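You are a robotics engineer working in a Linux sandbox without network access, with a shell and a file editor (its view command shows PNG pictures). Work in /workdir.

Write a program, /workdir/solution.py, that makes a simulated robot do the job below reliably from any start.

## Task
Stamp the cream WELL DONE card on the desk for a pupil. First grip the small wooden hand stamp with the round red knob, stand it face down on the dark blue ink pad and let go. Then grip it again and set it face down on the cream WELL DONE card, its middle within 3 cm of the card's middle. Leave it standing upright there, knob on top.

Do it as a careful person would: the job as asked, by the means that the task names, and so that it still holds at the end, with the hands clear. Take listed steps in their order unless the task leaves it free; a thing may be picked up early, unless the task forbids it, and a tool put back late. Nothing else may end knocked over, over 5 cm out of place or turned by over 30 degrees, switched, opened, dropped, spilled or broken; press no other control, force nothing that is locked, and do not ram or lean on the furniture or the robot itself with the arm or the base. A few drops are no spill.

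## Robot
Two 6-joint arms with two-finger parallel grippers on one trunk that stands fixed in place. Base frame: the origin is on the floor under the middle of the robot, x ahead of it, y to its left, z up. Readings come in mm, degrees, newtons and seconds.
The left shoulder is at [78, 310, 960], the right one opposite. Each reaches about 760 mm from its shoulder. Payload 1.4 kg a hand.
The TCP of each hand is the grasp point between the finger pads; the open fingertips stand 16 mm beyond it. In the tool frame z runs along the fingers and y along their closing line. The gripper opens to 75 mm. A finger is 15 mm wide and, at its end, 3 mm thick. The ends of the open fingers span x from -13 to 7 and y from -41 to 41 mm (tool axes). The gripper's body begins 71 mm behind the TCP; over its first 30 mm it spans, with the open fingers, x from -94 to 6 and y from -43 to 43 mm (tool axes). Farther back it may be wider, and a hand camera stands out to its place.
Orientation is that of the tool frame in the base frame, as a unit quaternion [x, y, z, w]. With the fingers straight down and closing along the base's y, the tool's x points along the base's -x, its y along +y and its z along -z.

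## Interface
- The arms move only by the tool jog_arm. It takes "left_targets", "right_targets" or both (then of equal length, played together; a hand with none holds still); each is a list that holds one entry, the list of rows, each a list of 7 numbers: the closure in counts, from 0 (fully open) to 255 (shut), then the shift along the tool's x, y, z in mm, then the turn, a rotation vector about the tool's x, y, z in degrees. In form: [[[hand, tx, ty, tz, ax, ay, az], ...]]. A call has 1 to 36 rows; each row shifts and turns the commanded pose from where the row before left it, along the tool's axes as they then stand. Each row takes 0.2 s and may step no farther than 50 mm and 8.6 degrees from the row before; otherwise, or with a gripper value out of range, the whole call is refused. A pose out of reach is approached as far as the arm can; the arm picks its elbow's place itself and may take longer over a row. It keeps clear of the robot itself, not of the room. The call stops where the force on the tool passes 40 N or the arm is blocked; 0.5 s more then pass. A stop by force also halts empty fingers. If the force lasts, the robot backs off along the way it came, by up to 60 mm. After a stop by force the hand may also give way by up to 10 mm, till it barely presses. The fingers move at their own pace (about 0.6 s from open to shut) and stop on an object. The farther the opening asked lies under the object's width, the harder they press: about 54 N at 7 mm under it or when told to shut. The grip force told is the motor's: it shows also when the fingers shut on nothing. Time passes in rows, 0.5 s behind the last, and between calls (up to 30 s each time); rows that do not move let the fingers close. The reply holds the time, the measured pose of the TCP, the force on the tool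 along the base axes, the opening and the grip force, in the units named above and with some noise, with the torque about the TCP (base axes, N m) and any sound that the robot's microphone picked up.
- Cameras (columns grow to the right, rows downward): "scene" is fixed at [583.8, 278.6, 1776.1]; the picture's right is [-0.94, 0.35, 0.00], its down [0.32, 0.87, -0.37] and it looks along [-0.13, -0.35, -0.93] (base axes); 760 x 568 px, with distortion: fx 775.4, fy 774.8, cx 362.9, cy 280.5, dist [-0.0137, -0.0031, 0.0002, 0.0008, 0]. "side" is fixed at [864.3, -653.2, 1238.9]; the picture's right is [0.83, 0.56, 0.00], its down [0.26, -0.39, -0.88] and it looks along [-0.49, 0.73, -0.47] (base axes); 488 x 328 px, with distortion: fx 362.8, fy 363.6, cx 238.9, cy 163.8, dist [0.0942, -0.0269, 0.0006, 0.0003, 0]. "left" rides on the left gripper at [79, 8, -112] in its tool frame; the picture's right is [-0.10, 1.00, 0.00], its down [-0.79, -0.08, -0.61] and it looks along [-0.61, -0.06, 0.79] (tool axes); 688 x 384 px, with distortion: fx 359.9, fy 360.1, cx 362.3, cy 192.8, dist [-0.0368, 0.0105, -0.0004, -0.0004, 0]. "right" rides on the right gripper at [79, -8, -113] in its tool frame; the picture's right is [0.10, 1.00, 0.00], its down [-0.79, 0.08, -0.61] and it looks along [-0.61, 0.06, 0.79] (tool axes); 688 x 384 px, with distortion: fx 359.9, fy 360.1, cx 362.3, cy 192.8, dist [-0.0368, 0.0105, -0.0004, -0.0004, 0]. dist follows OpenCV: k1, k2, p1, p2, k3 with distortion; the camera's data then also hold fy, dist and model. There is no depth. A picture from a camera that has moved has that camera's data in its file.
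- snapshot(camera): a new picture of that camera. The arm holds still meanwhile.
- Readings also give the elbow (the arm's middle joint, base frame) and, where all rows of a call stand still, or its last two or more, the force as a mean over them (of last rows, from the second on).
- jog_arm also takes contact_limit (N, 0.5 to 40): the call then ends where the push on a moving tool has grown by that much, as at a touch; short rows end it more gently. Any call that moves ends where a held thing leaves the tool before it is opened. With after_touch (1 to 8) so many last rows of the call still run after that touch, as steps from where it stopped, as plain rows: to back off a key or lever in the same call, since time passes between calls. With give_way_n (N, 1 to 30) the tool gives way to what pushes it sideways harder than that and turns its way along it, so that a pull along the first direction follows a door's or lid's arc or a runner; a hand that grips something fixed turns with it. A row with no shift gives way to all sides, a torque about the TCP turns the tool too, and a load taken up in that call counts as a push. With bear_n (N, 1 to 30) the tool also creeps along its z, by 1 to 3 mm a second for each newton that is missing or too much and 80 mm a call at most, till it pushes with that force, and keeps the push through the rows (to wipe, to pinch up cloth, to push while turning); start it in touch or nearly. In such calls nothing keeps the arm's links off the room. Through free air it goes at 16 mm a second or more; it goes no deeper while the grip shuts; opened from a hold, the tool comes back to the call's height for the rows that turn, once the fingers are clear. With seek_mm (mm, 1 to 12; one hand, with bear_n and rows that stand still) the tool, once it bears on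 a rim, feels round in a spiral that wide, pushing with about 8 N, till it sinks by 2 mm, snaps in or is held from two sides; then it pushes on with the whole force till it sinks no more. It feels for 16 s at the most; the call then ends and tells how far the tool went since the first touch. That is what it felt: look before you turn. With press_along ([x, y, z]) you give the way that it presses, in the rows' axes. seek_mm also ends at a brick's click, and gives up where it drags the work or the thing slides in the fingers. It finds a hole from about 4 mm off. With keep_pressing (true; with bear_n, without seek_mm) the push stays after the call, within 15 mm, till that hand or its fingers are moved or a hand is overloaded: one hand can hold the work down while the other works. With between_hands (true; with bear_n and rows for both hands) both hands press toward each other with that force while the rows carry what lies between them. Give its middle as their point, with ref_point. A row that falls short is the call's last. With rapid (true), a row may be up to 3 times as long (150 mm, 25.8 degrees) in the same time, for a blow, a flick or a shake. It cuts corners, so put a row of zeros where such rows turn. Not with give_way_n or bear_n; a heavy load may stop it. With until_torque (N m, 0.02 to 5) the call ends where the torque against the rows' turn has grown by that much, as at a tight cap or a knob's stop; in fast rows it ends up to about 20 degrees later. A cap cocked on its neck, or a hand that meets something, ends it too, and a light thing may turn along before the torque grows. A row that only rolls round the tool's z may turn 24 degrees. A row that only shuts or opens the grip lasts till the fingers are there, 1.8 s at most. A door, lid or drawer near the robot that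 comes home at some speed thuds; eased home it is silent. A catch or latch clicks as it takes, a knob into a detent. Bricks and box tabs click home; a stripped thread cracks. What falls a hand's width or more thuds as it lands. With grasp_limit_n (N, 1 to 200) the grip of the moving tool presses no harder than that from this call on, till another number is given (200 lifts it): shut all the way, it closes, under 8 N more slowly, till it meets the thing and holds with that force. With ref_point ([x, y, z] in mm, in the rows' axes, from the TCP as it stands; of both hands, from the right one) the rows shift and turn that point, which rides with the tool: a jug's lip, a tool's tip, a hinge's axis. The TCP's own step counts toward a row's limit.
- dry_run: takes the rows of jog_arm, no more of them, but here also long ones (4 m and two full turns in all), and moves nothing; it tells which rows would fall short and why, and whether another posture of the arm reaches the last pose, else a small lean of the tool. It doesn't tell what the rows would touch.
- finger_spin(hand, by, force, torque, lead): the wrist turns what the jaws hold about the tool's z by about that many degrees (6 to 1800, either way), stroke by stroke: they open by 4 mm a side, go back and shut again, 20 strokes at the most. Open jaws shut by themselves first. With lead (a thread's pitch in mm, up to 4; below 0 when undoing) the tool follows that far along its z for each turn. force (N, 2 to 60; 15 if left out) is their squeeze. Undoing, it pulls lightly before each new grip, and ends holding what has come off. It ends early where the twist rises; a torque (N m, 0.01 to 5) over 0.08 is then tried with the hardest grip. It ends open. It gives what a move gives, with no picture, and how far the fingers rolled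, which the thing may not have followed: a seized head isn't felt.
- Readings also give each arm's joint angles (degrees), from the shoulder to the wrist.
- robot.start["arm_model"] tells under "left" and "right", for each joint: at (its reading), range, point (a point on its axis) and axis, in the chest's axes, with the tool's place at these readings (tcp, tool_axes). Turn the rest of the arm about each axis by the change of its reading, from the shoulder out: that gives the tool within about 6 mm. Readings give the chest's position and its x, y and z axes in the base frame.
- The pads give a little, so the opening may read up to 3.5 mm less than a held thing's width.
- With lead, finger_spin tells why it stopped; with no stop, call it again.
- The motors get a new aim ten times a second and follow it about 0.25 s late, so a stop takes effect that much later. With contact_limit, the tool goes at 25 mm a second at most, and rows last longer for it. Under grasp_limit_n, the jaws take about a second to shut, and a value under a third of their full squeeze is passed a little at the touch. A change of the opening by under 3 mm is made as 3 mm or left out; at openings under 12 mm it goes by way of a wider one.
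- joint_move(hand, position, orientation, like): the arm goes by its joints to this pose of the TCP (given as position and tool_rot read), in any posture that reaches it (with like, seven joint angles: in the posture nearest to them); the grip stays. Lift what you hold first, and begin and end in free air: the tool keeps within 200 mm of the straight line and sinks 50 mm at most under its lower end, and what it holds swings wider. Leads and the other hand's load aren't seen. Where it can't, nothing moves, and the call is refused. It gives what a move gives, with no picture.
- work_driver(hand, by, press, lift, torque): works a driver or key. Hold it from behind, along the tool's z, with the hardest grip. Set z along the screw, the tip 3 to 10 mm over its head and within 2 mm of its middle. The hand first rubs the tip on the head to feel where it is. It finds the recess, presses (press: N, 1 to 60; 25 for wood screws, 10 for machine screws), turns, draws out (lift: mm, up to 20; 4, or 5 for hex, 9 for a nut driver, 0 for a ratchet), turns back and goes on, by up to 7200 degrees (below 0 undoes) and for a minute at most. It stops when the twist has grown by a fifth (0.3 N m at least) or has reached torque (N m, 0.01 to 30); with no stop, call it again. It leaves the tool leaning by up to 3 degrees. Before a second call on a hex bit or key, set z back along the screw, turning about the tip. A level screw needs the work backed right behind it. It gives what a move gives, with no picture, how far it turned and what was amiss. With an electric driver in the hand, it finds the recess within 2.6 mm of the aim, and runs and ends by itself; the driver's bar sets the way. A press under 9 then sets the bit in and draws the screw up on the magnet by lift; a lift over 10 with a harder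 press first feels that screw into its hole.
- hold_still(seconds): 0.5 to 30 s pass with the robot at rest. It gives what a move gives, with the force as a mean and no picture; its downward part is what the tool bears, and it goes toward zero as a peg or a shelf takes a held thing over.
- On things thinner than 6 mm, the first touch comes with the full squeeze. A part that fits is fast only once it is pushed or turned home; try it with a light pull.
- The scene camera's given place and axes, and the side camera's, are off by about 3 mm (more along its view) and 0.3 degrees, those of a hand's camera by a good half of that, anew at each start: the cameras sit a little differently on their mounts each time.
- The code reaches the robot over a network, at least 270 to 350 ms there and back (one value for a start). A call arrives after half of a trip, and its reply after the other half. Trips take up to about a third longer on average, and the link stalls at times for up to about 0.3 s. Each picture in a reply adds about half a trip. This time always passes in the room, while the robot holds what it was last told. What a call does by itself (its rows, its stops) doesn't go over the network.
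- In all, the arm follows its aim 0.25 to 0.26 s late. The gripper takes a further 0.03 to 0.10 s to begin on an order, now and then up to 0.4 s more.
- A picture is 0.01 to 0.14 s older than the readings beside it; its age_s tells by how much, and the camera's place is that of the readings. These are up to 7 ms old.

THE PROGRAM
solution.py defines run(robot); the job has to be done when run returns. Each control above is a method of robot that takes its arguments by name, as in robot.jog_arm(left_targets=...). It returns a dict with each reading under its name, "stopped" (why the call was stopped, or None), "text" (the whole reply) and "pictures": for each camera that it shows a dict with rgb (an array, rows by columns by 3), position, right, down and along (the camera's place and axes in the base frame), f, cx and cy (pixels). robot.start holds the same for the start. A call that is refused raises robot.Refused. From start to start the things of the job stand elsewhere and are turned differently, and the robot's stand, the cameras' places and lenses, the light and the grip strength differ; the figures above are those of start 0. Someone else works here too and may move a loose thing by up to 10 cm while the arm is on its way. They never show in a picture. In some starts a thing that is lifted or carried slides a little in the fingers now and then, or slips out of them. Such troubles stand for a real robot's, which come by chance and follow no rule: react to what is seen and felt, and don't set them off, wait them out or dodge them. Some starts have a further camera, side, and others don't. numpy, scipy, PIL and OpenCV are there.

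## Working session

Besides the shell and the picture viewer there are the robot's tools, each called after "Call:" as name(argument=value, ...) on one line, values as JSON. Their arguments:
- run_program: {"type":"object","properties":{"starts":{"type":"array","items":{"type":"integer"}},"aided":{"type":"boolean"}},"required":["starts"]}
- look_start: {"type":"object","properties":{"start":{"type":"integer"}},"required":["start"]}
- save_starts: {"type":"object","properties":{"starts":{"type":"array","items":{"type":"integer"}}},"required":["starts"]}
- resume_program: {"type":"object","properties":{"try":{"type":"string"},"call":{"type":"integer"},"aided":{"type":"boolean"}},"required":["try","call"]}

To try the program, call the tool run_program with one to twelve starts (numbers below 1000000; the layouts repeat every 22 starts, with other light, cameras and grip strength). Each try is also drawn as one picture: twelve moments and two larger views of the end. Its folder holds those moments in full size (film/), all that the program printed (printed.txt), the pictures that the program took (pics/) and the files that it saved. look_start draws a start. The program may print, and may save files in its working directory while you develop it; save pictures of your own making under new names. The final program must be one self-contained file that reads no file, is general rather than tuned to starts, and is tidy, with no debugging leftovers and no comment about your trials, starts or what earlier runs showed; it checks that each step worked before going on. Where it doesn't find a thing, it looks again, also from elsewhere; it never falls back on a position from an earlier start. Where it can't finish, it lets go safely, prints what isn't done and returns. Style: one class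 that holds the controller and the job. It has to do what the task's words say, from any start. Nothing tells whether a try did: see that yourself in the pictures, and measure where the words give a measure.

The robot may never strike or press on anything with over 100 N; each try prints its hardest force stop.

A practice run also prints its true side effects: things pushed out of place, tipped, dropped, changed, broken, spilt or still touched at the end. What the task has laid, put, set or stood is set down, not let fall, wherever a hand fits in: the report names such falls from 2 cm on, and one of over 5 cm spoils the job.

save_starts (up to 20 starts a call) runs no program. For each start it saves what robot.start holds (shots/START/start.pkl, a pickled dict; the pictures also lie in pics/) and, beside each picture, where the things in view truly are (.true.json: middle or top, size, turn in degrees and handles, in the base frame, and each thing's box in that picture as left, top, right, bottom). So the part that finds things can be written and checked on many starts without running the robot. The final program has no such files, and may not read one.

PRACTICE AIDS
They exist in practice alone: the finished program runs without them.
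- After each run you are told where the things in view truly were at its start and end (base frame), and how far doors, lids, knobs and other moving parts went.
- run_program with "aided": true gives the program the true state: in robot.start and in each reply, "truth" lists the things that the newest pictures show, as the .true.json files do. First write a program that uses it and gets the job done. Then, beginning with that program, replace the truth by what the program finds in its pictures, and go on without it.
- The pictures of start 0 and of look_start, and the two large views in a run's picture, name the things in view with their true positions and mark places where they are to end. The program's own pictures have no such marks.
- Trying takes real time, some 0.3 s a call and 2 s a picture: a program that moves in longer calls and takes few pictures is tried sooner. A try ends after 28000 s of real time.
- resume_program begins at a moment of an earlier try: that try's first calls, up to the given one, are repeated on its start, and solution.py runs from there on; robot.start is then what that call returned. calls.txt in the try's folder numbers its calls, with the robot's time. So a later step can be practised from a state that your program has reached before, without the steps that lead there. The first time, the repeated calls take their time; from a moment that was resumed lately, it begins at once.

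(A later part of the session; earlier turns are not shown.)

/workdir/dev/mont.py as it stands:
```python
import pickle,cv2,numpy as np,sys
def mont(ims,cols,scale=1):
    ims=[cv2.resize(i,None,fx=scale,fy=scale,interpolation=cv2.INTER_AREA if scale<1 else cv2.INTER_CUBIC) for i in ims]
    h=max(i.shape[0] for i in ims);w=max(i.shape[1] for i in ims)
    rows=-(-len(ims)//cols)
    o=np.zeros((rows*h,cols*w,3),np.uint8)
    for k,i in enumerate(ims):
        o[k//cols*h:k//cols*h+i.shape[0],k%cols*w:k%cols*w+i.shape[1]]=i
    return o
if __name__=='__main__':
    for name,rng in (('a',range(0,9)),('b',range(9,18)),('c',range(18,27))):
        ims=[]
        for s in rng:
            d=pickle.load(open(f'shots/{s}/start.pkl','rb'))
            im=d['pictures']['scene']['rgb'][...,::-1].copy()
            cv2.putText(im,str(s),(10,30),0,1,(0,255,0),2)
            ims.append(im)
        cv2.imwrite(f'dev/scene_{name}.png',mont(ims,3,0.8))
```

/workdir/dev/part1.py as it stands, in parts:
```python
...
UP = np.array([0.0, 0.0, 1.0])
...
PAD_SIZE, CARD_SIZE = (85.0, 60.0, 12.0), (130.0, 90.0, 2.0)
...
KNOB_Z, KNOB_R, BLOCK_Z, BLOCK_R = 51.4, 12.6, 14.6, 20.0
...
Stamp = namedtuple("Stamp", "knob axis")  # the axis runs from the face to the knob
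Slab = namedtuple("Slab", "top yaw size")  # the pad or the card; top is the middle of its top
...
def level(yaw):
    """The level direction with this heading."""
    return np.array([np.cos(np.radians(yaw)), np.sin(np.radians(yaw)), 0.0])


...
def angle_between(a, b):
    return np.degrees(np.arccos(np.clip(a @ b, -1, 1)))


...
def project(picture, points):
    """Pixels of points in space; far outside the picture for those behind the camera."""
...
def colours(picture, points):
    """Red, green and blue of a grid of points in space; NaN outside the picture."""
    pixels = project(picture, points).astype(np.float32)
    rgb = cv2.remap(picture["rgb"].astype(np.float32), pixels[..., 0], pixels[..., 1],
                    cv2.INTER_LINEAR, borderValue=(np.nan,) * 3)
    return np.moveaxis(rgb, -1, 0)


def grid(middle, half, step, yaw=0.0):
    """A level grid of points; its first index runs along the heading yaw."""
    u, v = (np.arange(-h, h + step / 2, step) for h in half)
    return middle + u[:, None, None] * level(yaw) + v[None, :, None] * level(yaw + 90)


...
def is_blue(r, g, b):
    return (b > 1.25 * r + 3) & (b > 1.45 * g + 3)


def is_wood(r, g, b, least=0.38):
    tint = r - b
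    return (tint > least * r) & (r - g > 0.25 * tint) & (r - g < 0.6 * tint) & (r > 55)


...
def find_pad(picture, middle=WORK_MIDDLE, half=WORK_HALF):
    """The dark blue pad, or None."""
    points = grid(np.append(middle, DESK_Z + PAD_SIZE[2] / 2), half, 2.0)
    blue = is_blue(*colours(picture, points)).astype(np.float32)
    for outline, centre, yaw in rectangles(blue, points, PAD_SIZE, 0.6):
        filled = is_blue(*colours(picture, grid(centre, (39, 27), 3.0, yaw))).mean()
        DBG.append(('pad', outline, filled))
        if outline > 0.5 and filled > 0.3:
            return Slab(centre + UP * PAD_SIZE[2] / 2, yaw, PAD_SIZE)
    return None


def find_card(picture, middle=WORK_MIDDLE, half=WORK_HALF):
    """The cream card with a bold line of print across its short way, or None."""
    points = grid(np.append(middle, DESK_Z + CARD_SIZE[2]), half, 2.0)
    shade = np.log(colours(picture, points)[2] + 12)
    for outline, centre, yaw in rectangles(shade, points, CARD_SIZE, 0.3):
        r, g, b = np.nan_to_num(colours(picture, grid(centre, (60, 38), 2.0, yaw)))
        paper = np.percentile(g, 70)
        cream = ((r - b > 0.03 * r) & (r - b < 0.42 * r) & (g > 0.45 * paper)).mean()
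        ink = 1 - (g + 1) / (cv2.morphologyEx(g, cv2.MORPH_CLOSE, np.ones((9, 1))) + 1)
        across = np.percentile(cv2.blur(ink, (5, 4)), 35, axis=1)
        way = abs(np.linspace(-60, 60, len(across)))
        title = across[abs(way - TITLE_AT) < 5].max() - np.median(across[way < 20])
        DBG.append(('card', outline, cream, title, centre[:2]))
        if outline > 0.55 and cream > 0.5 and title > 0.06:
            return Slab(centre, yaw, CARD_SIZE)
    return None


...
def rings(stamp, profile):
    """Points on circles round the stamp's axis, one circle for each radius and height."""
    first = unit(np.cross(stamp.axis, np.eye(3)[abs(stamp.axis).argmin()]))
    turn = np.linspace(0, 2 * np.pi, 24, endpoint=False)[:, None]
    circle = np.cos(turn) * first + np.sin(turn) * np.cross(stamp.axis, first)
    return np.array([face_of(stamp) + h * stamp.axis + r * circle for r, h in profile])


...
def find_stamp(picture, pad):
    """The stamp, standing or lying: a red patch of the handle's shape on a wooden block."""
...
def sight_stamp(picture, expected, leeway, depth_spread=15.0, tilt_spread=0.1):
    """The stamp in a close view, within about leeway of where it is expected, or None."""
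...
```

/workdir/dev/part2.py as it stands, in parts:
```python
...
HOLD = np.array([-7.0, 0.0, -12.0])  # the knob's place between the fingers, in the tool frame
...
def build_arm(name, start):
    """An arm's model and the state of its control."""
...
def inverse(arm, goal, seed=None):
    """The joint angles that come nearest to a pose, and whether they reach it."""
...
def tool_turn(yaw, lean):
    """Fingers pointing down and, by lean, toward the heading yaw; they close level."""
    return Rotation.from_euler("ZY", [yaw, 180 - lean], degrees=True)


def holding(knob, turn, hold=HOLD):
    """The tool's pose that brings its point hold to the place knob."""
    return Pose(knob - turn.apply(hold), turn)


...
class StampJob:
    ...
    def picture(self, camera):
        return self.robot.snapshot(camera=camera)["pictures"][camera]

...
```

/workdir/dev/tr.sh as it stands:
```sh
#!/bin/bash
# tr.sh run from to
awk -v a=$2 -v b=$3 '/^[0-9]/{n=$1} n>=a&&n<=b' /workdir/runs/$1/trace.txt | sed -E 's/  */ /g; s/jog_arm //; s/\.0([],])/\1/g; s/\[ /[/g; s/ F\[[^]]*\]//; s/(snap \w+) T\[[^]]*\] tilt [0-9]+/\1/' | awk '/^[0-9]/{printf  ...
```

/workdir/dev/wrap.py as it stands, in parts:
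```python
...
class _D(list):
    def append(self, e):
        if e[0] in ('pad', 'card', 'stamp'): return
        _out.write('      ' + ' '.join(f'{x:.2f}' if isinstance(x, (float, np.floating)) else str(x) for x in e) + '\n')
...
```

View /workdir/runs/007_start3/film.png

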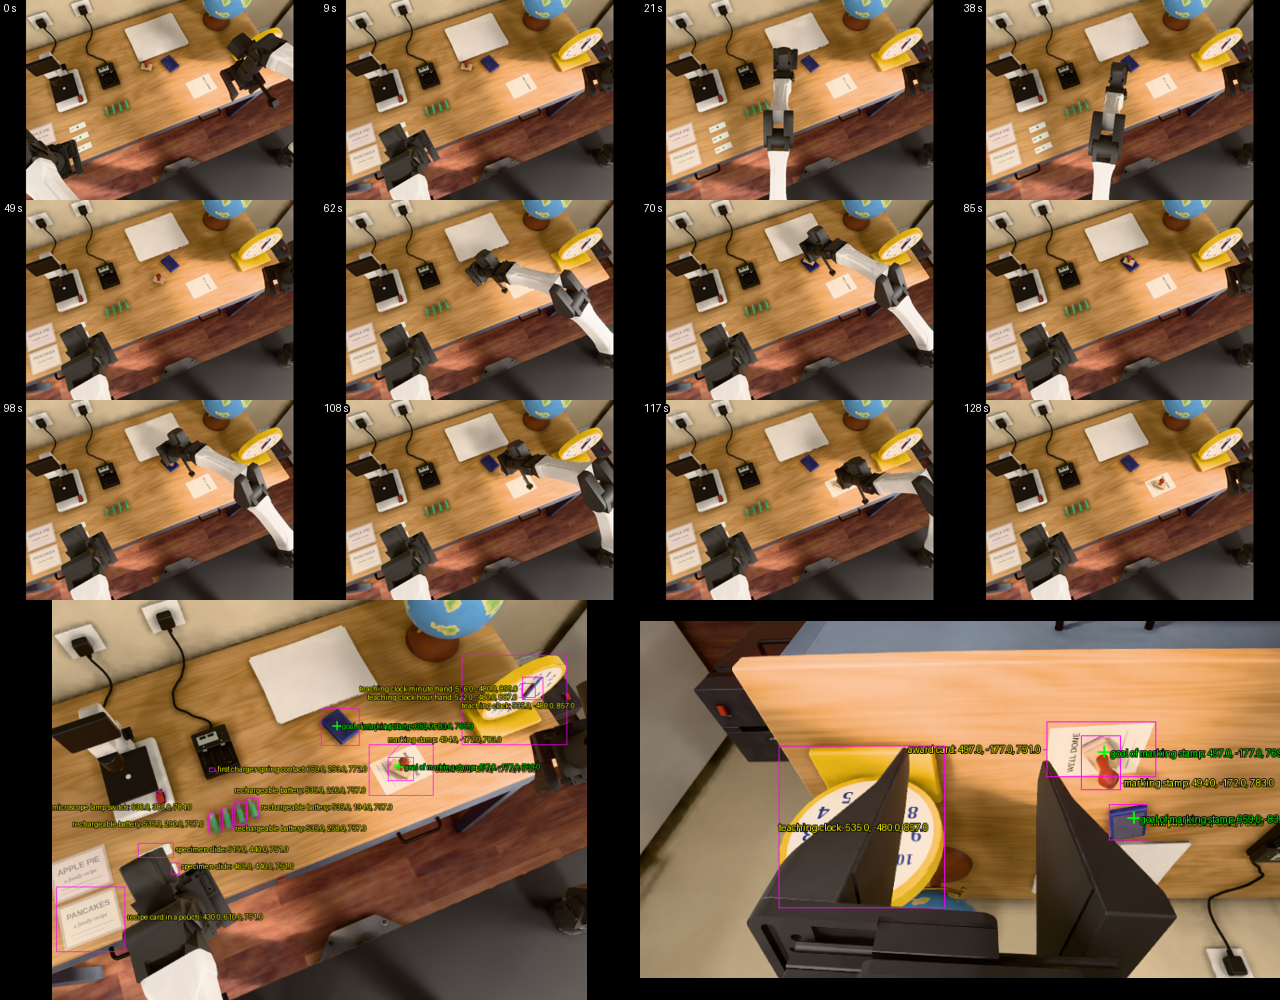

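```bash
cd /workdir && (dev/tr.sh 006_start8 12 23;  dev/tr.sh 006_start8 63 78) | cut -c1-200
```

```text
12 snap left sight 0.98 seen [589.6 211.4 788.3] [1.8 -0.1] [-6.4 -0.9 -14.1]
13 left 2r t25.9 p[593.2, 211, 773.9] gap 22.4 51.0 T[584, 213, 782] tilt 0 
14 left 3r t27.4 p[590.1, 212.6, 796.6] gap 22.7 51.1 T[580, 213, 800] tilt 2  track [-2.5 0.7 -1.5]
15 snap left sight 0.96 inhand [-2.1 -0.6 -11.4] [3.1 1.3] slab None
16 left 13r t31.8 p[556.3, 14, 802] gap 22.7 51.4 T[548, 15, 803] tilt 2  track [-0.6 0.5 -0.8]
17 snap left sight 0.95 inhand [-2.1 -0.4 -11.8] [4.2 0.2] slab None
18 left 7r t34.9 p[538, -85.2, 802.5] gap 22.7 51.2 T[534, -84, 800] tilt 2  track [0.1 1. 0.1]
19 snap left sight 0.93 inhand [-2.5 -0.5 -11.9] [4.5 -0.1] slab None
20 left 9r t38.4 p[538.1, -86, 784.6] gap 22.7 51.2 T[533, -85, 783] tilt 2  track [0.4 -0. 11.5] down 11.47 7.47
21 snap left
22 left 1r t40.0 p[538.8, -85.6, 785.4] gap 22.7 51.0 T[533, -85, 783] tilt 2 
23 left 2r t41.5 p[538.9, -85.6, 785.3] gap 58.8 0.0 T[532, -85, 782] tilt 0 

63 snap right sight 0.97 seen [602.9 -184.3 819. ] [1.6 -5.6] [-9.6 0.5 -13.1]
64 right 2r t108.6 p[605, -184.4, 802.6] gap 22.4 50.6 T[598, -186, 794] tilt 0 
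65 right 2r t109.9 p[604.6, -184.7, 814] gap 22.4 51.2 T[598, -186, 805] tilt 0  track [-0.8 -0.5 -2. ]
66 snap right sight 0.96 inhand [-9.8 0.6 -13.7] [2.1 -5.8]
67 snap scene slab [624. 14. 752.]
68 right 7r t113.7 p[617, -84.9, 816.5] gap 22.7 51.0 T[612, -92, 797] tilt 4  track [-0.6 0.8 1.1]
69 snap right sight 0.95 inhand [-1.5 0.8 -7.5] [4. -7.6]
70 snap scene slab [624. 14. 752.]
71 right 7r t117.5 p[632.9, 14.5, 825.7] gap 22.7 50.9 T[629, 5, 805] tilt 4  track [2. -0.3 0. ]
72 snap right sight 0.96 inhand [-2. 0.8 -7.7] [5.2 -7.4]
73 snap scene slab [624. 16. 752.]
74 right 8r t121.4 p[632.9, 15.9, 804.8] gap 22.7 50.9 T[629, 7, 785] tilt 3 award card MOVED [623, 10, 751]->[626, 12, 751]  track [2.2 1.2 6.6] down 6.58 2.58
75 snap right
76 right 1r t123.1 p[634.2, 15.7, 805.6] gap 22.7 51.3 T[630, 8, 785] tilt 3 award card MOVED [626, 12, 751]->[627, 12, 751] 
77 right 2r t124.6 p[634.2, 15.7, 805.6] gap 58.8 0.1 T[629, 8, 783] tilt 0 
78 right 6r t126.7 p[563.7, -24.2, 845.7] gap 58.8 0.1 T[629, 8, 783] tilt 0  track [-2.2 -1.4 -4.1]
```

```bash
cd /workdir && python3 - <<'E'
import pickle,glob,numpy as np
for d in sorted(glob.glob('runs/00[5-7]*')):
    log=pickle.load(open(d+'/log.pkl','rb'));T={};ev=[]
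    for i,(n,kw,r) in enumerate(log):
        for x in r.get('truth') or []:
            k=x['name']
            if k=='marking stamp':continue
            L=T.setdefault(k,[])
            if not any(np.linalg.norm(np.array(x['centre'])-c)<10 for c in L): L.append(np.array(x['centre']))
    print(d,{k:len(v) for k,v in T.items() if len(v)>{'specimen slide':3,'rechargeable battery':4,'recipe card in a pouch':2}.get(k,1)},len(T))
print(list(T))
print(log[0][2].keys())
E
```

```text
runs/005_start0 {} 15
runs/005_start1 {} 19
runs/006_start1 {} 21
runs/006_start2 {} 17
runs/006_start3 {} 11
runs/006_start4 {} 17
runs/006_start5 {} 17
runs/006_start8 {} 18
runs/007_start10 {} 18
runs/007_start11 {} 17
runs/007_start12 {} 18
runs/007_start13 {} 18
runs/007_start3 {} 16
runs/007_start6 {} 18
runs/007_start7 {} 18
runs/007_start9 {} 19
['ink pad', 'award card', 'specimen slide', 'teaching clock minute hand', 'teaching clock hour hand', 'rechargeable battery', 'teaching clock', 'recipe card in a pouch', 'rock drawer', 'microscope lamp switch', 'first charger spring contact', 'second charger spring contact', 'battery charger', 'blank sheet of paper', 'stack of spare paper', 'battery charger cord', 'globe', 'globe ball', 'microscope stage']
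dict_keys(['stopped', 'text', 'time_s', 'left_position', 'left_tool_rot', 'left_force', 'left_ft_torque', 'left_finger_gap', 'left_grasp_force', 'left_joint angles', 'left_elbow', 'right_position', 'right_tool_rot', 'right_force', 'right_ft_torque', 'right_finger_gap', 'right_grasp_force', 'right_joint angles', 'right_elbow', 'chest position', 'chest axes', 'truth', 'pictures', 'arm_model'])
```

```bash
cd /workdir/dev && cat > hb.py <<'E'
import pickle,sys,glob,re
DBG=[]
exec(open('/workdir/dev/part1.py').read()+open('/workdir/dev/part2.py').read())
np.set_printoptions(suppress=True,linewidth=200,precision=0)
cases=[]
for d in sorted(sum((glob.glob(f'/workdir/runs/{a}*') for a in sys.argv[1:]),[])):
    log=pickle.load(open(d+'/log.pkl','rb'));T={};rd=None;done=set()
    for i,(n,kw,r) in enumerate(log):
        T.update({x['name']:x for x in r.get('truth') or []})
        if n!='snapshot': rd=r;continue
        h=kw['camera']
        if h not in('left','right') or rd[h+'_finger_gap']>30: continue
        c=np.array(T['marking stamp']['centre'],float)
        for k,size in(('ink pad',PAD_SIZE),('award card',CARD_SIZE)):
            t=np.array(T[k]['centre'],float)+UP*size[2]/2
            if np.linalg.norm((t-c)[:2])<20 and c[2]>797 and k not in done:
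                done.add(k);pic=r['pictures'][h];R=Rotation.from_quat(rd[h+'_tool_rot'])
                s=sight_stamp(pic,Stamp(np.array(rd[h+'_position'])+R.apply(HOLD),UP),20,1.0,0.04)
                cases.append((d.split('/')[-1],pic,s,Slab(s.knob-19.4*UP+t-c,T[k]['turn' if 'turn' in T[k] else 'yaw']+90*(k=='award card'),size)))
pickle.dump([(a,b,tuple(c),tuple(e)) for a,b,c,e in cases],open('hb.pkl','wb'));print(len(cases),T['award card'],T['ink pad'])
E
python3 hb.py 006 007
```

```text
26 {'name': 'award card', 'centre': [470.0, -2.0, 751.0], 'size': [90.0, 130.0, 2.0], 'yaw': 35.0, 'tilt': 0, 'foot_top_z': [750.0, 751.0]} {'name': 'ink pad', 'centre': [602.0, -106.0, 756.0], 'size': [85.0, 60.0, 12.0], 'yaw': 105.0, 'tilt': 0, 'foot_top_z': [750.0, 762.0]}
```

```bash
cd /workdir/dev && cat > hb2.py <<'E'
import pickle,sys
DBG=[]
exec(open('/workdir/dev/part1.py').read())
from mont import mont
np.set_printoptions(suppress=True,linewidth=200,precision=2)
def sight_slab(picture, slab, stamp):
    points = grid(slab.top, (120, 120), 2.0, slab.yaw)
    rgb = picture["rgb"].astype(np.float32)
    block = project(picture, rings(stamp, [(33, -3), (33, BLOCK_Z + 3)])).reshape(-1, 2)
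    cv2.fillConvexPoly(rgb, cv2.convexHull(block.astype(np.int32)), (np.nan,) * 3)
    r, g, b = colours({**picture, "rgb": rgb}, points)
    desk = is_wood(r, g, b)
    shows = is_blue(r, g, b) if slab.size == PAD_SIZE else ~desk & (g > 70)
    box = (int(slab.size[1] / 2) | 1, int(slab.size[0] / 2) | 1)
    on, off = (cv2.blur(m.astype(np.float32), box) for m in (shows, desk))
    way = np.linalg.norm(points - slab.top, axis=-1)
    best = np.unravel_index((on - off - 0.001 * way - (way > 50)).argmax(), way.shape)
    im=np.nan_to_num(np.stack([b,g,r],-1));im2=im.copy();im2[shows]=(0,255,0);im2[desk]*=.5
    t=(r-b)/r;ins=np.zeros(way.shape,bool);ins[60-box[1]//2+5:60+box[1]//2-5,60-box[0]//2+5:60+box[0]//2-5]=1
    return (points[best]-slab.top)[:2],on[best],off[best],np.hstack([im,im2]).astype(np.uint8),np.nanpercentile(t[ins],90),np.nanpercentile(t[(way>90)&(r>80)],30)
ims=[]
for name,pic,s,slab in pickle.load(open('hb.pkl','rb')):
    s,slab=Stamp(*s),Slab(*slab)
    o,on,off,im,t1,t2=sight_slab(pic,slab,s);ims.append(im)
    print(name,slab.size[0],o.round(),f'{on:.2f} {off:.2f} tint {t1:.2f} {t2:.2f} tilt {angle_between(s.axis,UP):.0f}',[round(np.linalg.norm(sight_slab(pic,slab._replace(top=slab.top+35*level(a)),s)[0]+35*level(a)[:2])) for a in(0,90,180,270)])
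cv2.imwrite('m.png',mont(ims,6,1))
E
python3 hb2.py
```

```text
006_start1 85.0 [-2.  6.] 0.28 0.01 tint -0.43 0.63 tilt 2 [7, 7, 7, 7]
006_start1 130.0 [-11.   5.] 0.29 0.00 tint 0.15 0.53 tilt 8 [12, 17, 14, 13]
006_start2 130.0 [14.  2.] 0.26 0.02 tint 0.19 0.50 tilt 1 [15, 14, 13, 14]
006_start2 85.0 [12.  2.] 0.23 0.03 tint -0.52 0.14 tilt 1 [13, 9, 3, 13]
006_start4 85.0 [-6. -1.] 0.27 0.01 tint -0.61 0.51 tilt 1 [6, 6, 6, 6]
006_start4 130.0 [-1.  3.] 0.25 0.00 tint 0.14 0.48 tilt 2 [2, 4, 2, 4]
006_start5 85.0 [ 1. -2.] 0.15 0.02 tint -0.32 0.57 tilt 2 [11, 10, 31, 16]
006_start5 130.0 [-4. -5.] 0.34 0.01 tint 0.24 0.56 tilt 2 [6, 7, 8, 7]
006_start8 85.0 [-11.   2.] 0.29 0.05 tint -0.22 0.60 tilt 5 [10, 10, 31, 10]
006_start8 130.0 [-9. 16.] 0.30 0.02 tint 0.31 0.21 tilt 8 [21, 20, 20, 20]
007_start10 85.0 [0. 0.] 0.30 0.01 tint -0.76 0.18 tilt 1 [1, 1, 1, 1]
007_start10 130.0 [6. 1.] 0.25 0.00 tint 0.22 0.55 tilt 3 [6, 5, 6, 6]
007_start11 85.0 [-0. -2.] 0.30 0.03 tint -0.90 0.66 tilt 4 [2, 2, 6, 6]
007_start11 130.0 [ 2. -3.] 0.16 0.01 tint 0.30 0.61 tilt 3 [28, 21, 26, 21]
007_start12 85.0 [-6.  2.] 0.15 0.01 tint -0.21 0.13 tilt 2 [7, 6, 7, 7]
007_start12 130.0 [-4.  2.] 0.36 0.01 tint 0.15 0.49 tilt 3 [5, 6, 5, 5]
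007_start13 85.0 [-4. -4.] 0.18 0.01 tint -0.37 0.62 tilt 1 [5, 8, 33, 9]
007_start13 130.0 [-1. -3.] 0.44 0.00 tint 0.27 0.62 tilt 2 [2, 4, 3, 3]
007_start3 85.0 [0. 0.] 0.03 0.02 tint -0.16 0.14 tilt 1 [26, 10, 34, 10]
007_start3 130.0 [4. 0.] 0.30 0.00 tint 0.15 0.49 tilt 1 [3, 3, 3, 4]
007_start6 85.0 [-2.  0.] 0.23 0.01 tint -0.50 0.65 tilt 0 [2, 2, 4, 4]
007_start6 130.0 [ 4. -0.] 0.23 0.01 tint 0.22 0.57 tilt 1 [5, 5, 6, 5]
007_start7 85.0 [-7. -3.] 0.26 0.01 tint -0.95 0.57 tilt 2 [7, 6, 7, 6]
007_start7 130.0 [1. 2.] 0.22 0.00 tint 0.16 0.53 tilt 2 [2, 3, 2, 3]
007_start9 85.0 [-9. 10.] 0.14 0.01 tint 0.02 0.19 tilt 2 [13, 17, 15, 14]
007_start9 130.0 [-1.  2.] 0.45 0.01 tint 0.22 0.55 tilt 2 [3, 3, 2, 4]
numpy/lib/_nanfunctions_impl.py:1406: RuntimeWarning: All-NaN slice encountered
  return _nanquantile_unchecked(
/workdir/dev/hb2.py:19: RuntimeWarning: divide by zero encountered in divide
  t=(r-b)/r;ins=np.zeros(way.shape,bool);ins[60-box[1]//2+5:60+box[1]//2-5,60-box[0]//2+5:60+box[0]//2-5]=1
```

View /workdir/dev/m.png

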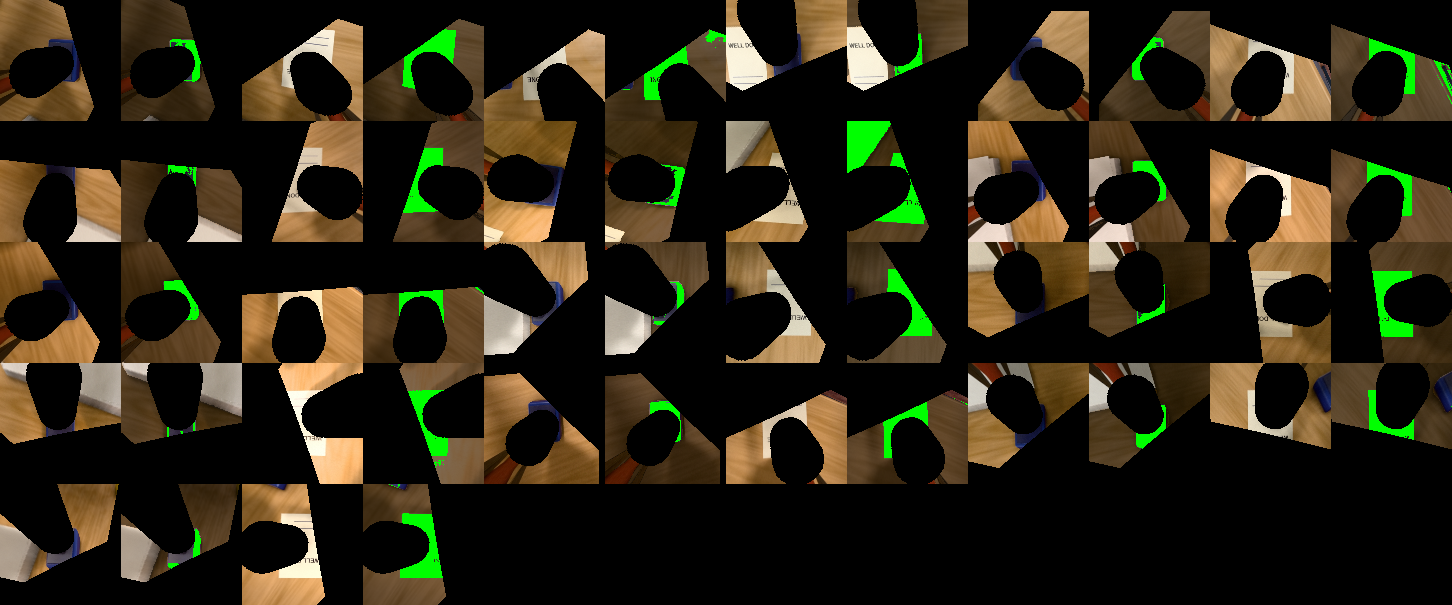

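Call:
save_starts(starts=[40,41,42,43,44,45,46,47,48,49,50,51,52,53,54,55,56,57,58,59])

```text
shots/40: start.pkl, pics/000_scene.true.json, pics/000_right.true.json, pics/000_left.true.json, pics/000_side.true.json
shots/41: start.pkl, pics/000_scene.true.json, pics/000_right.true.json, pics/000_left.true.json, pics/000_side.true.json
shots/42: start.pkl, pics/000_scene.true.json, pics/000_right.true.json, pics/000_left.true.json, pics/000_side.true.json
shots/43: start.pkl, pics/000_scene.true.json, pics/000_right.true.json, pics/000_left.true.json, pics/000_side.true.json
shots/44: start.pkl, pics/000_scene.true.json, pics/000_right.true.json, pics/000_left.true.json, pics/000_side.true.json
shots/45: start.pkl, pics/000_scene.true.json, pics/000_right.true.json, pics/000_left.true.json, pics/000_side.true.json
shots/46: start.pkl, pics/000_scene.true.json, pics/000_right.true.json, pics/000_left.true.json, pics/000_side.true.json
shots/47: start.pkl, pics/000_scene.true.json, pics/000_right.true.json, pics/000_left.true.json, pics/000_side.true.json
shots/48: start.pkl, pics/000_scene.true.json, pics/000_right.true.json, pics/000_left.true.json, pics/000_side.true.json
shots/49: start.pkl, pics/000_scene.true.json, pics/000_right.true.json, pics/000_left.true.json, pics/000_side.true.json
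shots/50: start.pkl, pics/000_scene.true.json, pics/000_right.true.json, pics/000_left.true.json, pics/000_side.true.json
shots/51: start.pkl, pics/000_scene.true.json, pics/000_right.true.json, pics/000_left.true.json, pics/000_side.true.json
shots/52: start.pkl, pics/000_scene.true.json, pics/000_right.true.json, pics/000_left.true.json, pics/000_side.true.json
shots/53: start.pkl, pics/000_scene.true.json, pics/000_right.true.json, pics/000_left.true.json, pics/000_side.true.json
shots/54: start.pkl, pics/000_scene.true.json, pics/000_right.true.json, pics/000_left.true.json, pics/000_side.true.json
shots/55: start.pkl, pics/000_scene.true.json, pics/000_right.true.json, pics/000_left.true.json, pics/000_side.true.json
shots/56: start.pkl, pics/000_scene.true.json, pics/000_right.true.json, pics/000_left.true.json, pics/000_side.true.json
shots/57: start.pkl, pics/000_scene.true.json, pics/000_right.true.json, pics/000_left.true.json, pics/000_side.true.json
shots/58: start.pkl, pics/000_scene.true.json, pics/000_right.true.json, pics/000_left.true.json, pics/000_side.true.json
shots/59: start.pkl, pics/000_scene.true.json, pics/000_right.true.json, pics/000_left.true.json, pics/000_side.true.json
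```

Call:
save_starts(starts=[60,61,62,63,64,65,66,67,68,69,70,71,72,73,74,75,76,77,78,79])

```text
shots/60: start.pkl, pics/000_scene.true.json, pics/000_right.true.json, pics/000_left.true.json, pics/000_side.true.json
shots/61: start.pkl, pics/000_scene.true.json, pics/000_right.true.json, pics/000_left.true.json, pics/000_side.true.json
shots/62: start.pkl, pics/000_scene.true.json, pics/000_right.true.json, pics/000_left.true.json, pics/000_side.true.json
shots/63: start.pkl, pics/000_scene.true.json, pics/000_right.true.json, pics/000_left.true.json, pics/000_side.true.json
shots/64: start.pkl, pics/000_scene.true.json, pics/000_right.true.json, pics/000_left.true.json, pics/000_side.true.json
shots/65: start.pkl, pics/000_scene.true.json, pics/000_right.true.json, pics/000_left.true.json, pics/000_side.true.json
shots/66: start.pkl, pics/000_scene.true.json, pics/000_right.true.json, pics/000_left.true.json, pics/000_side.true.json
shots/67: start.pkl, pics/000_scene.true.json, pics/000_right.true.json, pics/000_left.true.json, pics/000_side.true.json
shots/68: start.pkl, pics/000_scene.true.json, pics/000_right.true.json, pics/000_left.true.json, pics/000_side.true.json
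shots/69: start.pkl, pics/000_scene.true.json, pics/000_right.true.json, pics/000_left.true.json, pics/000_side.true.json
shots/70: start.pkl, pics/000_scene.true.json, pics/000_right.true.json, pics/000_left.true.json, pics/000_side.true.json
shots/71: start.pkl, pics/000_scene.true.json, pics/000_right.true.json, pics/000_left.true.json, pics/000_side.true.json
shots/72: start.pkl, pics/000_scene.true.json, pics/000_right.true.json, pics/000_left.true.json, pics/000_side.true.json
shots/73: start.pkl, pics/000_scene.true.json, pics/000_right.true.json, pics/000_left.true.json, pics/000_side.true.json
shots/74: start.pkl, pics/000_scene.true.json, pics/000_right.true.json, pics/000_left.true.json, pics/000_side.true.json
shots/75: start.pkl, pics/000_scene.true.json, pics/000_right.true.json, pics/000_left.true.json, pics/000_side.true.json
shots/76: start.pkl, pics/000_scene.true.json, pics/000_right.true.json, pics/000_left.true.json, pics/000_side.true.json
shots/77: start.pkl, pics/000_scene.true.json, pics/000_right.true.json, pics/000_left.true.json, pics/000_side.true.json
shots/78: start.pkl, pics/000_scene.true.json, pics/000_right.true.json, pics/000_left.true.json, pics/000_side.true.json
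shots/79: start.pkl, pics/000_scene.true.json, pics/000_right.true.json, pics/000_left.true.json, pics/000_side.true.json
```

Call:
save_starts(starts=[80,81,82,83,84,85,86,87,88,89,90,91,92,93,94,95,96,97,98,99])

```text
shots/80: start.pkl, pics/000_scene.true.json, pics/000_right.true.json, pics/000_left.true.json, pics/000_side.true.json
shots/81: start.pkl, pics/000_scene.true.json, pics/000_right.true.json, pics/000_left.true.json, pics/000_side.true.json
shots/82: start.pkl, pics/000_scene.true.json, pics/000_right.true.json, pics/000_left.true.json, pics/000_side.true.json
shots/83: start.pkl, pics/000_scene.true.json, pics/000_right.true.json, pics/000_left.true.json, pics/000_side.true.json
shots/84: start.pkl, pics/000_scene.true.json, pics/000_right.true.json, pics/000_left.true.json, pics/000_side.true.json
shots/85: start.pkl, pics/000_scene.true.json, pics/000_right.true.json, pics/000_left.true.json, pics/000_side.true.json
shots/86: start.pkl, pics/000_scene.true.json, pics/000_right.true.json, pics/000_left.true.json, pics/000_side.true.json
shots/87: start.pkl, pics/000_scene.true.json, pics/000_right.true.json, pics/000_left.true.json, pics/000_side.true.json
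shots/88: start.pkl, pics/000_scene.true.json, pics/000_right.true.json, pics/000_left.true.json, pics/000_side.true.json
shots/89: start.pkl, pics/000_scene.true.json, pics/000_right.true.json, pics/000_left.true.json, pics/000_side.true.json
shots/90: start.pkl, pics/000_scene.true.json, pics/000_right.true.json, pics/000_left.true.json, pics/000_side.true.json
shots/91: start.pkl, pics/000_scene.true.json, pics/000_right.true.json, pics/000_left.true.json, pics/000_side.true.json
shots/92: start.pkl, pics/000_scene.true.json, pics/000_right.true.json, pics/000_left.true.json, pics/000_side.true.json
shots/93: start.pkl, pics/000_scene.true.json, pics/000_right.true.json, pics/000_left.true.json, pics/000_side.true.json
shots/94: start.pkl, pics/000_scene.true.json, pics/000_right.true.json, pics/000_left.true.json, pics/000_side.true.json
shots/95: start.pkl, pics/000_scene.true.json, pics/000_right.true.json, pics/000_left.true.json, pics/000_side.true.json
shots/96: start.pkl, pics/000_scene.true.json, pics/000_right.true.json, pics/000_left.true.json, pics/000_side.true.json
shots/97: start.pkl, pics/000_scene.true.json, pics/000_right.true.json, pics/000_left.true.json, pics/000_side.true.json
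shots/98: start.pkl, pics/000_scene.true.json, pics/000_right.true.json, pics/000_left.true.json, pics/000_side.true.json
shots/99: start.pkl, pics/000_scene.true.json, pics/000_right.true.json, pics/000_left.true.json, pics/000_side.true.json
```

```bash
cd /workdir && cat dev/evalp.py; nproc; grep -h plan runs/007_start3/trace.txt
```

```text
import pickle,json,sys,time,os,numpy as np
DBG=[]
exec(open('/workdir/dev/part1.py').read())
np.set_printoptions(suppress=True,linewidth=200,precision=1)
cam=sys.argv[1]; verbose=len(sys.argv)>3
def fmt(d): return [tuple(round(float(x),2) if isinstance(x,(float,np.floating)) else (x.tolist() if isinstance(x,np.ndarray) else x) for x in e) for e in d]
for s in eval(sys.argv[2]):
    d=pickle.load(open(f'shots/{s}/start.pkl','rb'))
    if cam not in d['pictures']: continue
    c=d['pictures'][cam]
    th={t['name']:t for k in d['pictures'] for t in json.load(open(f'shots/{s}/pics/000_{k}.true.json'))['things']}
    DBG.clear();t0=time.time()
    pad=find_pad(c);card=find_card(c);st=find_stamp(c,pad)
    e=lambda p,n:None if p is None else (p[0][:2]-th[n]['centre'][:2]).round().tolist()
    last=lambda k:fmt([x for x in DBG if x[0]==k][-1:])[0][1:4] if any(x[0]==k for x in DBG) else ''
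    ss=sorted([x for x in DBG if x[0]=='stamp'],key=lambda x:-x[1])
    true=[x for x in ss if np.linalg.norm(x[4][:2]-th['marking stamp']['centre'][:2])<70];false=[x for x in ss if np.linalg.norm(x[4][:2]-th['marking stamp']['centre'][:2])>=70]
    print(s,'pad',e(pad,'ink pad'),'card',e(card,'award card'),'st',e(st,'marking stamp'),st and round(angle_between(st.axis,UP)),[x[1:3] for x in fmt(true[:1])],[x[1:3] for x in fmt(false[:1])],round(time.time()-t0,1),[(round(float(x[1]),2),x[2].astype(int).tolist()) for x in DBG if x[0]=='around'][:3])
    if verbose: print(fmt(DBG))
2
      plan [658. -92. 762.] [inf, inf]
      plan [592.   0. 750.] [inf, 55]
      plan [658. -92. 762.] [45, inf]
      plan [ 488. -186.  752.] [45, inf]
```

```bash
cd /workdir && cat > dev/ev.py <<'E'
import pickle,json,sys,time,os,numpy as np
from multiprocessing import Pool
DBG=[]
exec(open('/workdir/dev/part1.py').read())
cv2.setNumThreads(1)
np.set_printoptions(suppress=True,linewidth=200,precision=2)
cam=sys.argv[1]
def one(s):
    d=pickle.load(open(f'/workdir/shots/{s}/start.pkl','rb'));c=d['pictures'][cam]
    th={t['name']:t for k in d['pictures'] for t in json.load(open(f'/workdir/shots/{s}/pics/000_{k}.true.json'))['things']}
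    vis={t['name'] for t in json.load(open(f'/workdir/shots/{s}/pics/000_{cam}.true.json'))['things']}
    DBG.clear();pad=find_pad(c);card=find_card(c);st=find_stamp(c,pad);out={}
    for k,p,n in(('pad',pad,'ink pad'),('card',card,'award card'),('stamp',st,'marking stamp')):
        L=[x for x in DBG if x[0]==k]
        sc=(max(L,key=lambda x:x[1]*(x[2]>.45))[1:3] if k=='stamp' else L[-1][1:4]) if L else ()
        out[k]=(None if p is None else np.linalg.norm(p[0][:2]-th[n]['centre'][:2]),n in vis,sc,p is not None and k=='stamp' and angle_between(p.axis,UP))
    return s,out
R=Pool(2).map(one,eval(sys.argv[2]));lim=float(sys.argv[3]) if len(sys.argv)>3 else 20
for k in('pad','card','stamp'):
    ok=[o[k] for s,o in R if o[k][0] is not None and o[k][0]<lim]
    print(k,'ok',len(ok),'of visible',sum(o[k][1] for s,o in R),'err p50/95/max',ok and np.percentile([x[0] for x in ok],[50,95,100]).round(),'scores min/p5',ok and np.percentile([x[2] for x in ok],[0,5],axis=0).ravel())
    print('  missed',[s for s,o in R if o[k][0] is None and o[k][1]],'wrong',[(s,round(o[k][0])) for s,o in R if o[k][0] is not None and o[k][0]>=lim],'tilted',[(s,round(o[k][3])) for s,o in R if o[k][3]])
E
export OMP_NUM_THREADS=1 OPENBLAS_NUM_THREADS=1; time python3 dev/ev.py scene "range(100)"; python3 dev/ev.py side "range(100)" 30
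```

```text
pad ok 100 of visible 100 err p50/95/max [ 5. 10. 13.] scores min/p5 [0.67 0.84 0.82 0.98]
  missed [] wrong [] tilted []
card ok 100 of visible 100 err p50/95/max [ 4. 10. 12.] scores min/p5 [0.68 0.72 0.12 0.91 0.97 0.19]
  missed [] wrong [] tilted []
stamp ok 99 of visible 100 err p50/95/max [ 4.  9. 11.] scores min/p5 [0.73 0.69 0.83 0.85]
  missed [42] wrong [] tilted []
pad ok 65 of visible 100 err p50/95/max [ 4. 12. 15.] scores min/p5 [0.5  0.3  0.51 0.35]
  missed [8, 9, 14, 16, 20, 21, 26, 28, 29, 33, 34, 35, 47, 48, 50, 52, 53, 54, 60, 66, 68, 69, 70, 72, 77, 78, 80, 83, 84, 85, 87, 89, 91, 97, 99] wrong [] tilted []
card ok 97 of visible 100 err p50/95/max [ 4. 11. 14.] scores min/p5 [0.7  0.82 0.07 0.78 0.93 0.08]
  missed [0, 14, 87] wrong [] tilted []
stamp ok 98 of visible 100 err p50/95/max [ 4. 11. 15.] scores min/p5 [0.7  0.81 0.76 0.95]
  missed [1, 43] wrong [] tilted []
real	0m30.910s
user	0m56.254s
sys	0m2.084s
```

```bash
cd /workdir && python3 dev/evalp.py scene "[42]" v | cut -c1-900; cd dev; cat > crop.py <<'E'
import pickle,json,sys
DBG=[]
exec(open('/workdir/dev/part1.py').read())
from mont import mont
ims=[]
for a in sys.argv[1:]:
    s,cam,n=a.split(':');n={'s':'marking stamp','p':'ink pad','c':'award card'}[n]
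    d=pickle.load(open(f'/workdir/shots/{s}/start.pkl','rb'));c=d['pictures'][cam]
    th={t['name']:t for k in d['pictures'] for t in json.load(open(f'/workdir/shots/{s}/pics/000_{k}.true.json'))['things']}
    p=project(c,np.array(th[n]['centre']));im=cv2.getRectSubPix(c['rgb'],(70,70),tuple(map(float,p.round())))
    print(a,im[33:37,33:37].mean((0,1)).round())
    im=cv2.resize(im[...,::-1],None,fx=3,fy=3,interpolation=cv2.INTER_NEAREST);cv2.putText(im,a,(3,15),0,.5,(0,255,0),1);ims.append(im)
cv2.imwrite('m.png',mont(ims,6,1))
E
python3 crop.py 42:scene:s 1:side:s 43:side:s 0:side:c 14:side:c 87:side:c 8:side:p 9:side:p 14:side:p 16:side:p 20:side:p 21:side:p
```

```text
42 pad [-1.0, 7.0] card [1.0, 7.0] st None None [] [] 0.4 []
[('pad', 0.89, 1.0), ('card', 0.68, 0.72, 0.12, [406.0, -4.0])]
42:scene:s [85. 37. 14.]
1:side:s [76. 22.  2.]
43:side:s [70. 21.  6.]
0:side:c [173. 170. 155.]
14:side:c [43. 38. 35.]
87:side:c [213. 224. 218.]
8:side:p [80. 72. 80.]
9:side:p [204. 176. 109.]
14:side:p [ 91.  90. 109.]
16:side:p [42. 42. 65.]
20:side:p [51. 47. 62.]
21:side:p [79. 78. 93.]
```

View /workdir/dev/m.png

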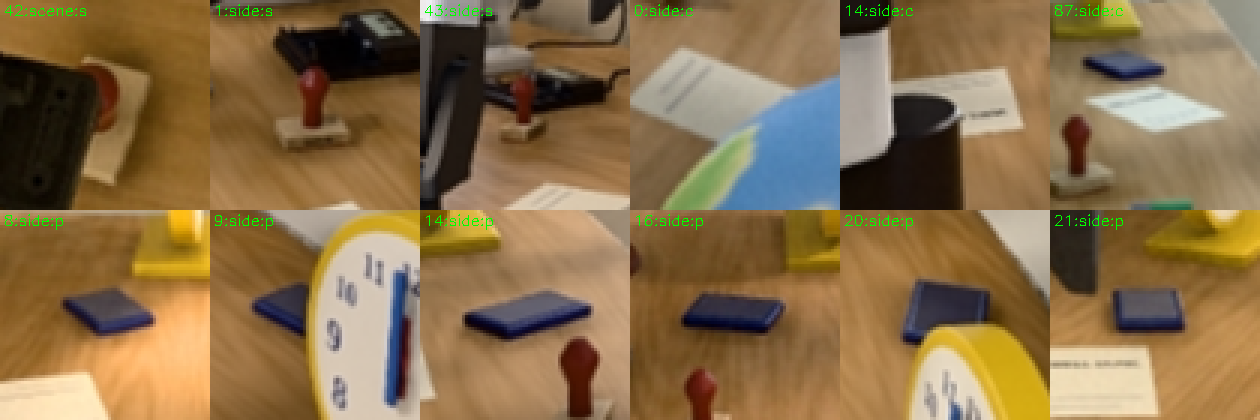

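```bash
cd /workdir && python3 - <<'E'
s=open('dev/part1.py').read()
s=s.replace('''    return (b > 1.25 * r + 3) & (b > 1.45 * g + 3)
''','''    return (b > 0.95 * r + 2) & (b > 1.07 * g + 2) & (b - g > 1.2 * (g - r))
''')
s=s.replace('''        filled = is_blue(*colours(picture, grid(centre, (39, 27), 3.0, yaw))).mean()
        DBG.append(('pad', outline, filled))
        if outline > 0.5 and filled > 0.3:
''','''        r, g, b = colours(picture, grid(centre, (42, 30), 3.0, yaw))
        deep = (b > 1.25 * r + 3) & (b > 1.45 * g + 3)
        DBG.append(('pad', outline, is_blue(r, g, b).mean(), deep.mean()))
        if outline > 0.55 and is_blue(r, g, b).mean() > 0.3 and deep.mean() > 0.1:
''')
s=s.replace("(r - b > 0.03 * r) & (r - b < 0.42 * r)","(r - b > -0.06 * r) & (r - b < 0.42 * r)")
open('dev/part1.py','w').write(s)
E
export OMP_NUM_THREADS=1 OPENBLAS_NUM_THREADS=1; python3 dev/ev.py scene "range(100)"; python3 dev/ev.py side "range(100)" 30;python3 dev/ev.py right "range(100)" 70; python3 dev/ev.py left "range(100)" 70
```

```text
pad ok 100 of visible 100 err p50/95/max [ 4.  9. 13.] scores min/p5 [0.68 0.83 0.77 0.89 0.87 0.83]
  missed [] wrong [] tilted []
card ok 100 of visible 100 err p50/95/max [ 4. 10. 12.] scores min/p5 [0.68 0.72 0.12 0.91 0.98 0.19]
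  missed [] wrong [] tilted []
stamp ok 99 of visible 100 err p50/95/max [ 4.  9. 11.] scores min/p5 [0.73 0.69 0.83 0.85]
  missed [42] wrong [] tilted []
pad ok 86 of visible 100 err p50/95/max [ 4. 12. 15.] scores min/p5 [0.55 0.48 0.21 0.57 0.57 0.28]
  missed [0, 9, 11, 20, 29, 50, 52, 54, 60, 66, 70, 85, 89, 97] wrong [] tilted []
card ok 98 of visible 100 err p50/95/max [ 4. 11. 14.] scores min/p5 [0.69 0.82 0.07 0.78 0.94 0.08]
  missed [0, 14] wrong [] tilted []
stamp ok 98 of visible 100 err p50/95/max [ 4. 11. 15.] scores min/p5 [0.7  0.81 0.76 0.95]
  missed [1, 43] wrong [] tilted []
pad ok 93 of visible 100 err p50/95/max [16. 40. 44.] scores min/p5 [0.55 0.76 0.35 0.58 0.82 0.56]
  missed [3, 18, 25, 30, 66, 69, 96] wrong [] tilted []
card ok 74 of visible 100 err p50/95/max [13. 50. 59.] scores min/p5 [0.55 0.54 0.06 0.59 0.63 0.07]
  missed [0, 5, 12, 13, 17, 18, 22, 23, 24, 27, 33, 35, 37, 39, 40, 57, 61, 62, 63, 66, 68, 71, 83, 84, 85, 90] wrong [] tilted []
stamp ok 29 of visible 100 err p50/95/max [24. 40. 44.] scores min/p5 [0.69 0.73 0.81 0.91]
  missed [1, 2, 3, 4, 5, 6, 8, 9, 10, 12, 13, 15, 16, 17, 18, 19, 22, 23, 24, 25, 26, 27, 30, 31, 32, 34, 35, 37, 38, 39, 41, 44, 45, 46, 47, 48, 49, 51, 52, 53, 54, 56, 57, 58, 59, 60, 61, 63, 66, 67, 68, 69, 71, 72, 74, 75, 76, 78, 81, 82, 83, 85, 89, 90, 91, 92, 93, 94, 96, 97, 98] wrong [] tilted []
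pad ok 21 of visible 100 err p50/95/max [48. 69. 70.] scores min/p5 [0.56 0.59 0.27 0.57 0.67 0.29]
  missed [1, 2, 4, 5, 6, 8, 9, 10, 11, 12, 14, 15, 16, 17, 18, 19, 21, 22, 23, 24, 25, 26, 27, 28, 30, 33, 36, 37, 38, 39, 40, 42, 43, 46, 48, 50, 51, 52, 53, 54, 55, 57, 58, 59, 60, 65, 66, 67, 68, 70, 71, 72, 74, 75, 76, 77, 78, 79, 80, 81, 82, 83, 84, 87, 88, 89, 90, 91, 92, 94, 96, 97, 98, 99] wrong [(0, 87), (44, 81), (49, 138), (62, 95), (93, 122)] tilted []
card ok 29 of visible 100 err p50/95/max [39. 54. 55.] scores min/p5 [0.55 0.51 0.06 0.56 0.67 0.07]
  missed [0, 1, 2, 3, 4, 5, 6, 7, 8, 9, 11, 14, 15, 19, 20, 22, 23, 26, 28, 29, 30, 31, 32, 33, 34, 36, 37, 38, 44, 45, 46, 47, 48, 50, 53, 54, 55, 57, 58, 59, 62, 63, 64, 66, 67, 68, 69, 70, 71, 72, 73, 75, 77, 80, 81, 82, 84, 85, 86, 88, 89, 90, 93, 94, 95, 97, 98, 99] wrong [(16, 569), (24, 488), (60, 529)] tilted []
stamp ok 54 of visible 100 err p50/95/max [24. 54. 60.] scores min/p5 [0.68 0.71 0.81 0.9 ]
  missed [0, 3, 6, 8, 9, 13, 15, 17, 18, 21, 22, 30, 31, 34, 35, 39, 40, 41, 43, 44, 47, 49, 50, 52, 53, 56, 59, 61, 62, 63, 65, 66, 69, 72, 74, 75, 83, 85, 87, 93, 94, 96, 97] wrong [(16, 87), (60, 77), (82, 81)] tilted [(80, 81)]
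```

```bash
cd /workdir/dev && cat > ly.py <<'E'
import pickle,sys,time
from itertools import product
DBG=[]
exec(open('/workdir/dev/part1.py').read()+open('/workdir/dev/part2.py').read())
st=pickle.load(open('/workdir/shots/0/start.pkl','rb'));arm=build_arm('right',st)
print(arm.limits.tolist())
TIP=np.array([-3.,0,5])
COR=np.array([(-94,43,-71),(-94,-43,-71),(104,30,-108),(104,-30,-108)])
def maxr(z,yaw,lean,roll=0):
    t=Rotation.from_rotvec(roll*level(yaw+20),degrees=True)*tool_turn(yaw+20,lean)
    if (z+t.apply(COR-TIP)[:,2]).min()<8: return -1
    return max([r for r in range(380,700,20) if inverse(arm,holding(np.append(arm.points[0,:2],750+z)+r*level(20),t,TIP))[1]],default=0)
Y=range(0,181,15)
print('yaw    ',list(Y))
for z,lean,roll in((12.6,42,0),(12.6,35,-15),(12.6,35,15),(12.6,25,25),(12.6,0,0),(12.6,0,25),(12.6,-20,0),(12.6,-20,20),(12.6,-30,0),(12.6,-30,15),(54,-30,0),(54,-40,0),(54,-40,15),(54,55,0)):
    print(z,lean,roll,[maxr(z,y,lean,roll) for y in Y])
E
python3 ly.py
```

```text
[[-144.0, 169.0], [-84.0, 114.0], [14.0, 171.0], [-84.0, 84.0], [6.0, 174.0], [-114.0, 114.0]]
yaw     [0, 15, 30, 45, 60, 75, 90, 105, 120, 135, 150, 165, 180]
12.6 42 0 [660, 660, 640, 620, 580, 540, 500, 0, 0, 0, 0, 0, 0]
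12.6 35 -15 [640, 640, 640, 640, 640, 600, 580, 0, 0, 0, 0, 0, 0]
12.6 35 15 [640, 620, 580, 560, 520, 480, 440, 400, 0, 0, 0, 0, 0]
12.6 25 25 [580, 560, 520, 480, 460, 420, 380, 0, 0, 0, 0, 0, 0]
12.6 0 0 [480, 480, 480, 500, 500, 520, 520, 540, 0, 0, 0, 0, 0]
12.6 0 25 [480, 440, 420, 400, 400, 380, 400, 400, 420, 0, 0, 0, 0]
12.6 -20 0 [380, 400, 400, 420, 440, 480, 520, 540, 580, 0, 0, 0, 0]
12.6 -20 20 [380, 0, 0, 0, 0, 380, 420, 460, 500, 0, 0, 0, 0]
12.6 -30 0 [0, 0, 0, 380, 420, 460, 500, 540, 600, 0, 0, 0, 0]
12.6 -30 15 [0, 0, 0, 0, 0, 400, 440, 480, 540, 0, 0, 0, 0]
54 -30 0 [0, 0, 0, 0, 400, 440, 500, 540, 580, 0, 0, 0, 0]
54 -40 0 [0, 0, 0, 0, 0, 420, 480, 540, 600, 0, 0, 0, 0]
54 -40 15 [0, 0, 0, 0, 0, 0, 420, 480, 560, 0, 0, 0, 0]
54 55 0 [680, 680, 680, 660, 600, 540, 460, 0, 0, 0, 0, 0, 0]
```

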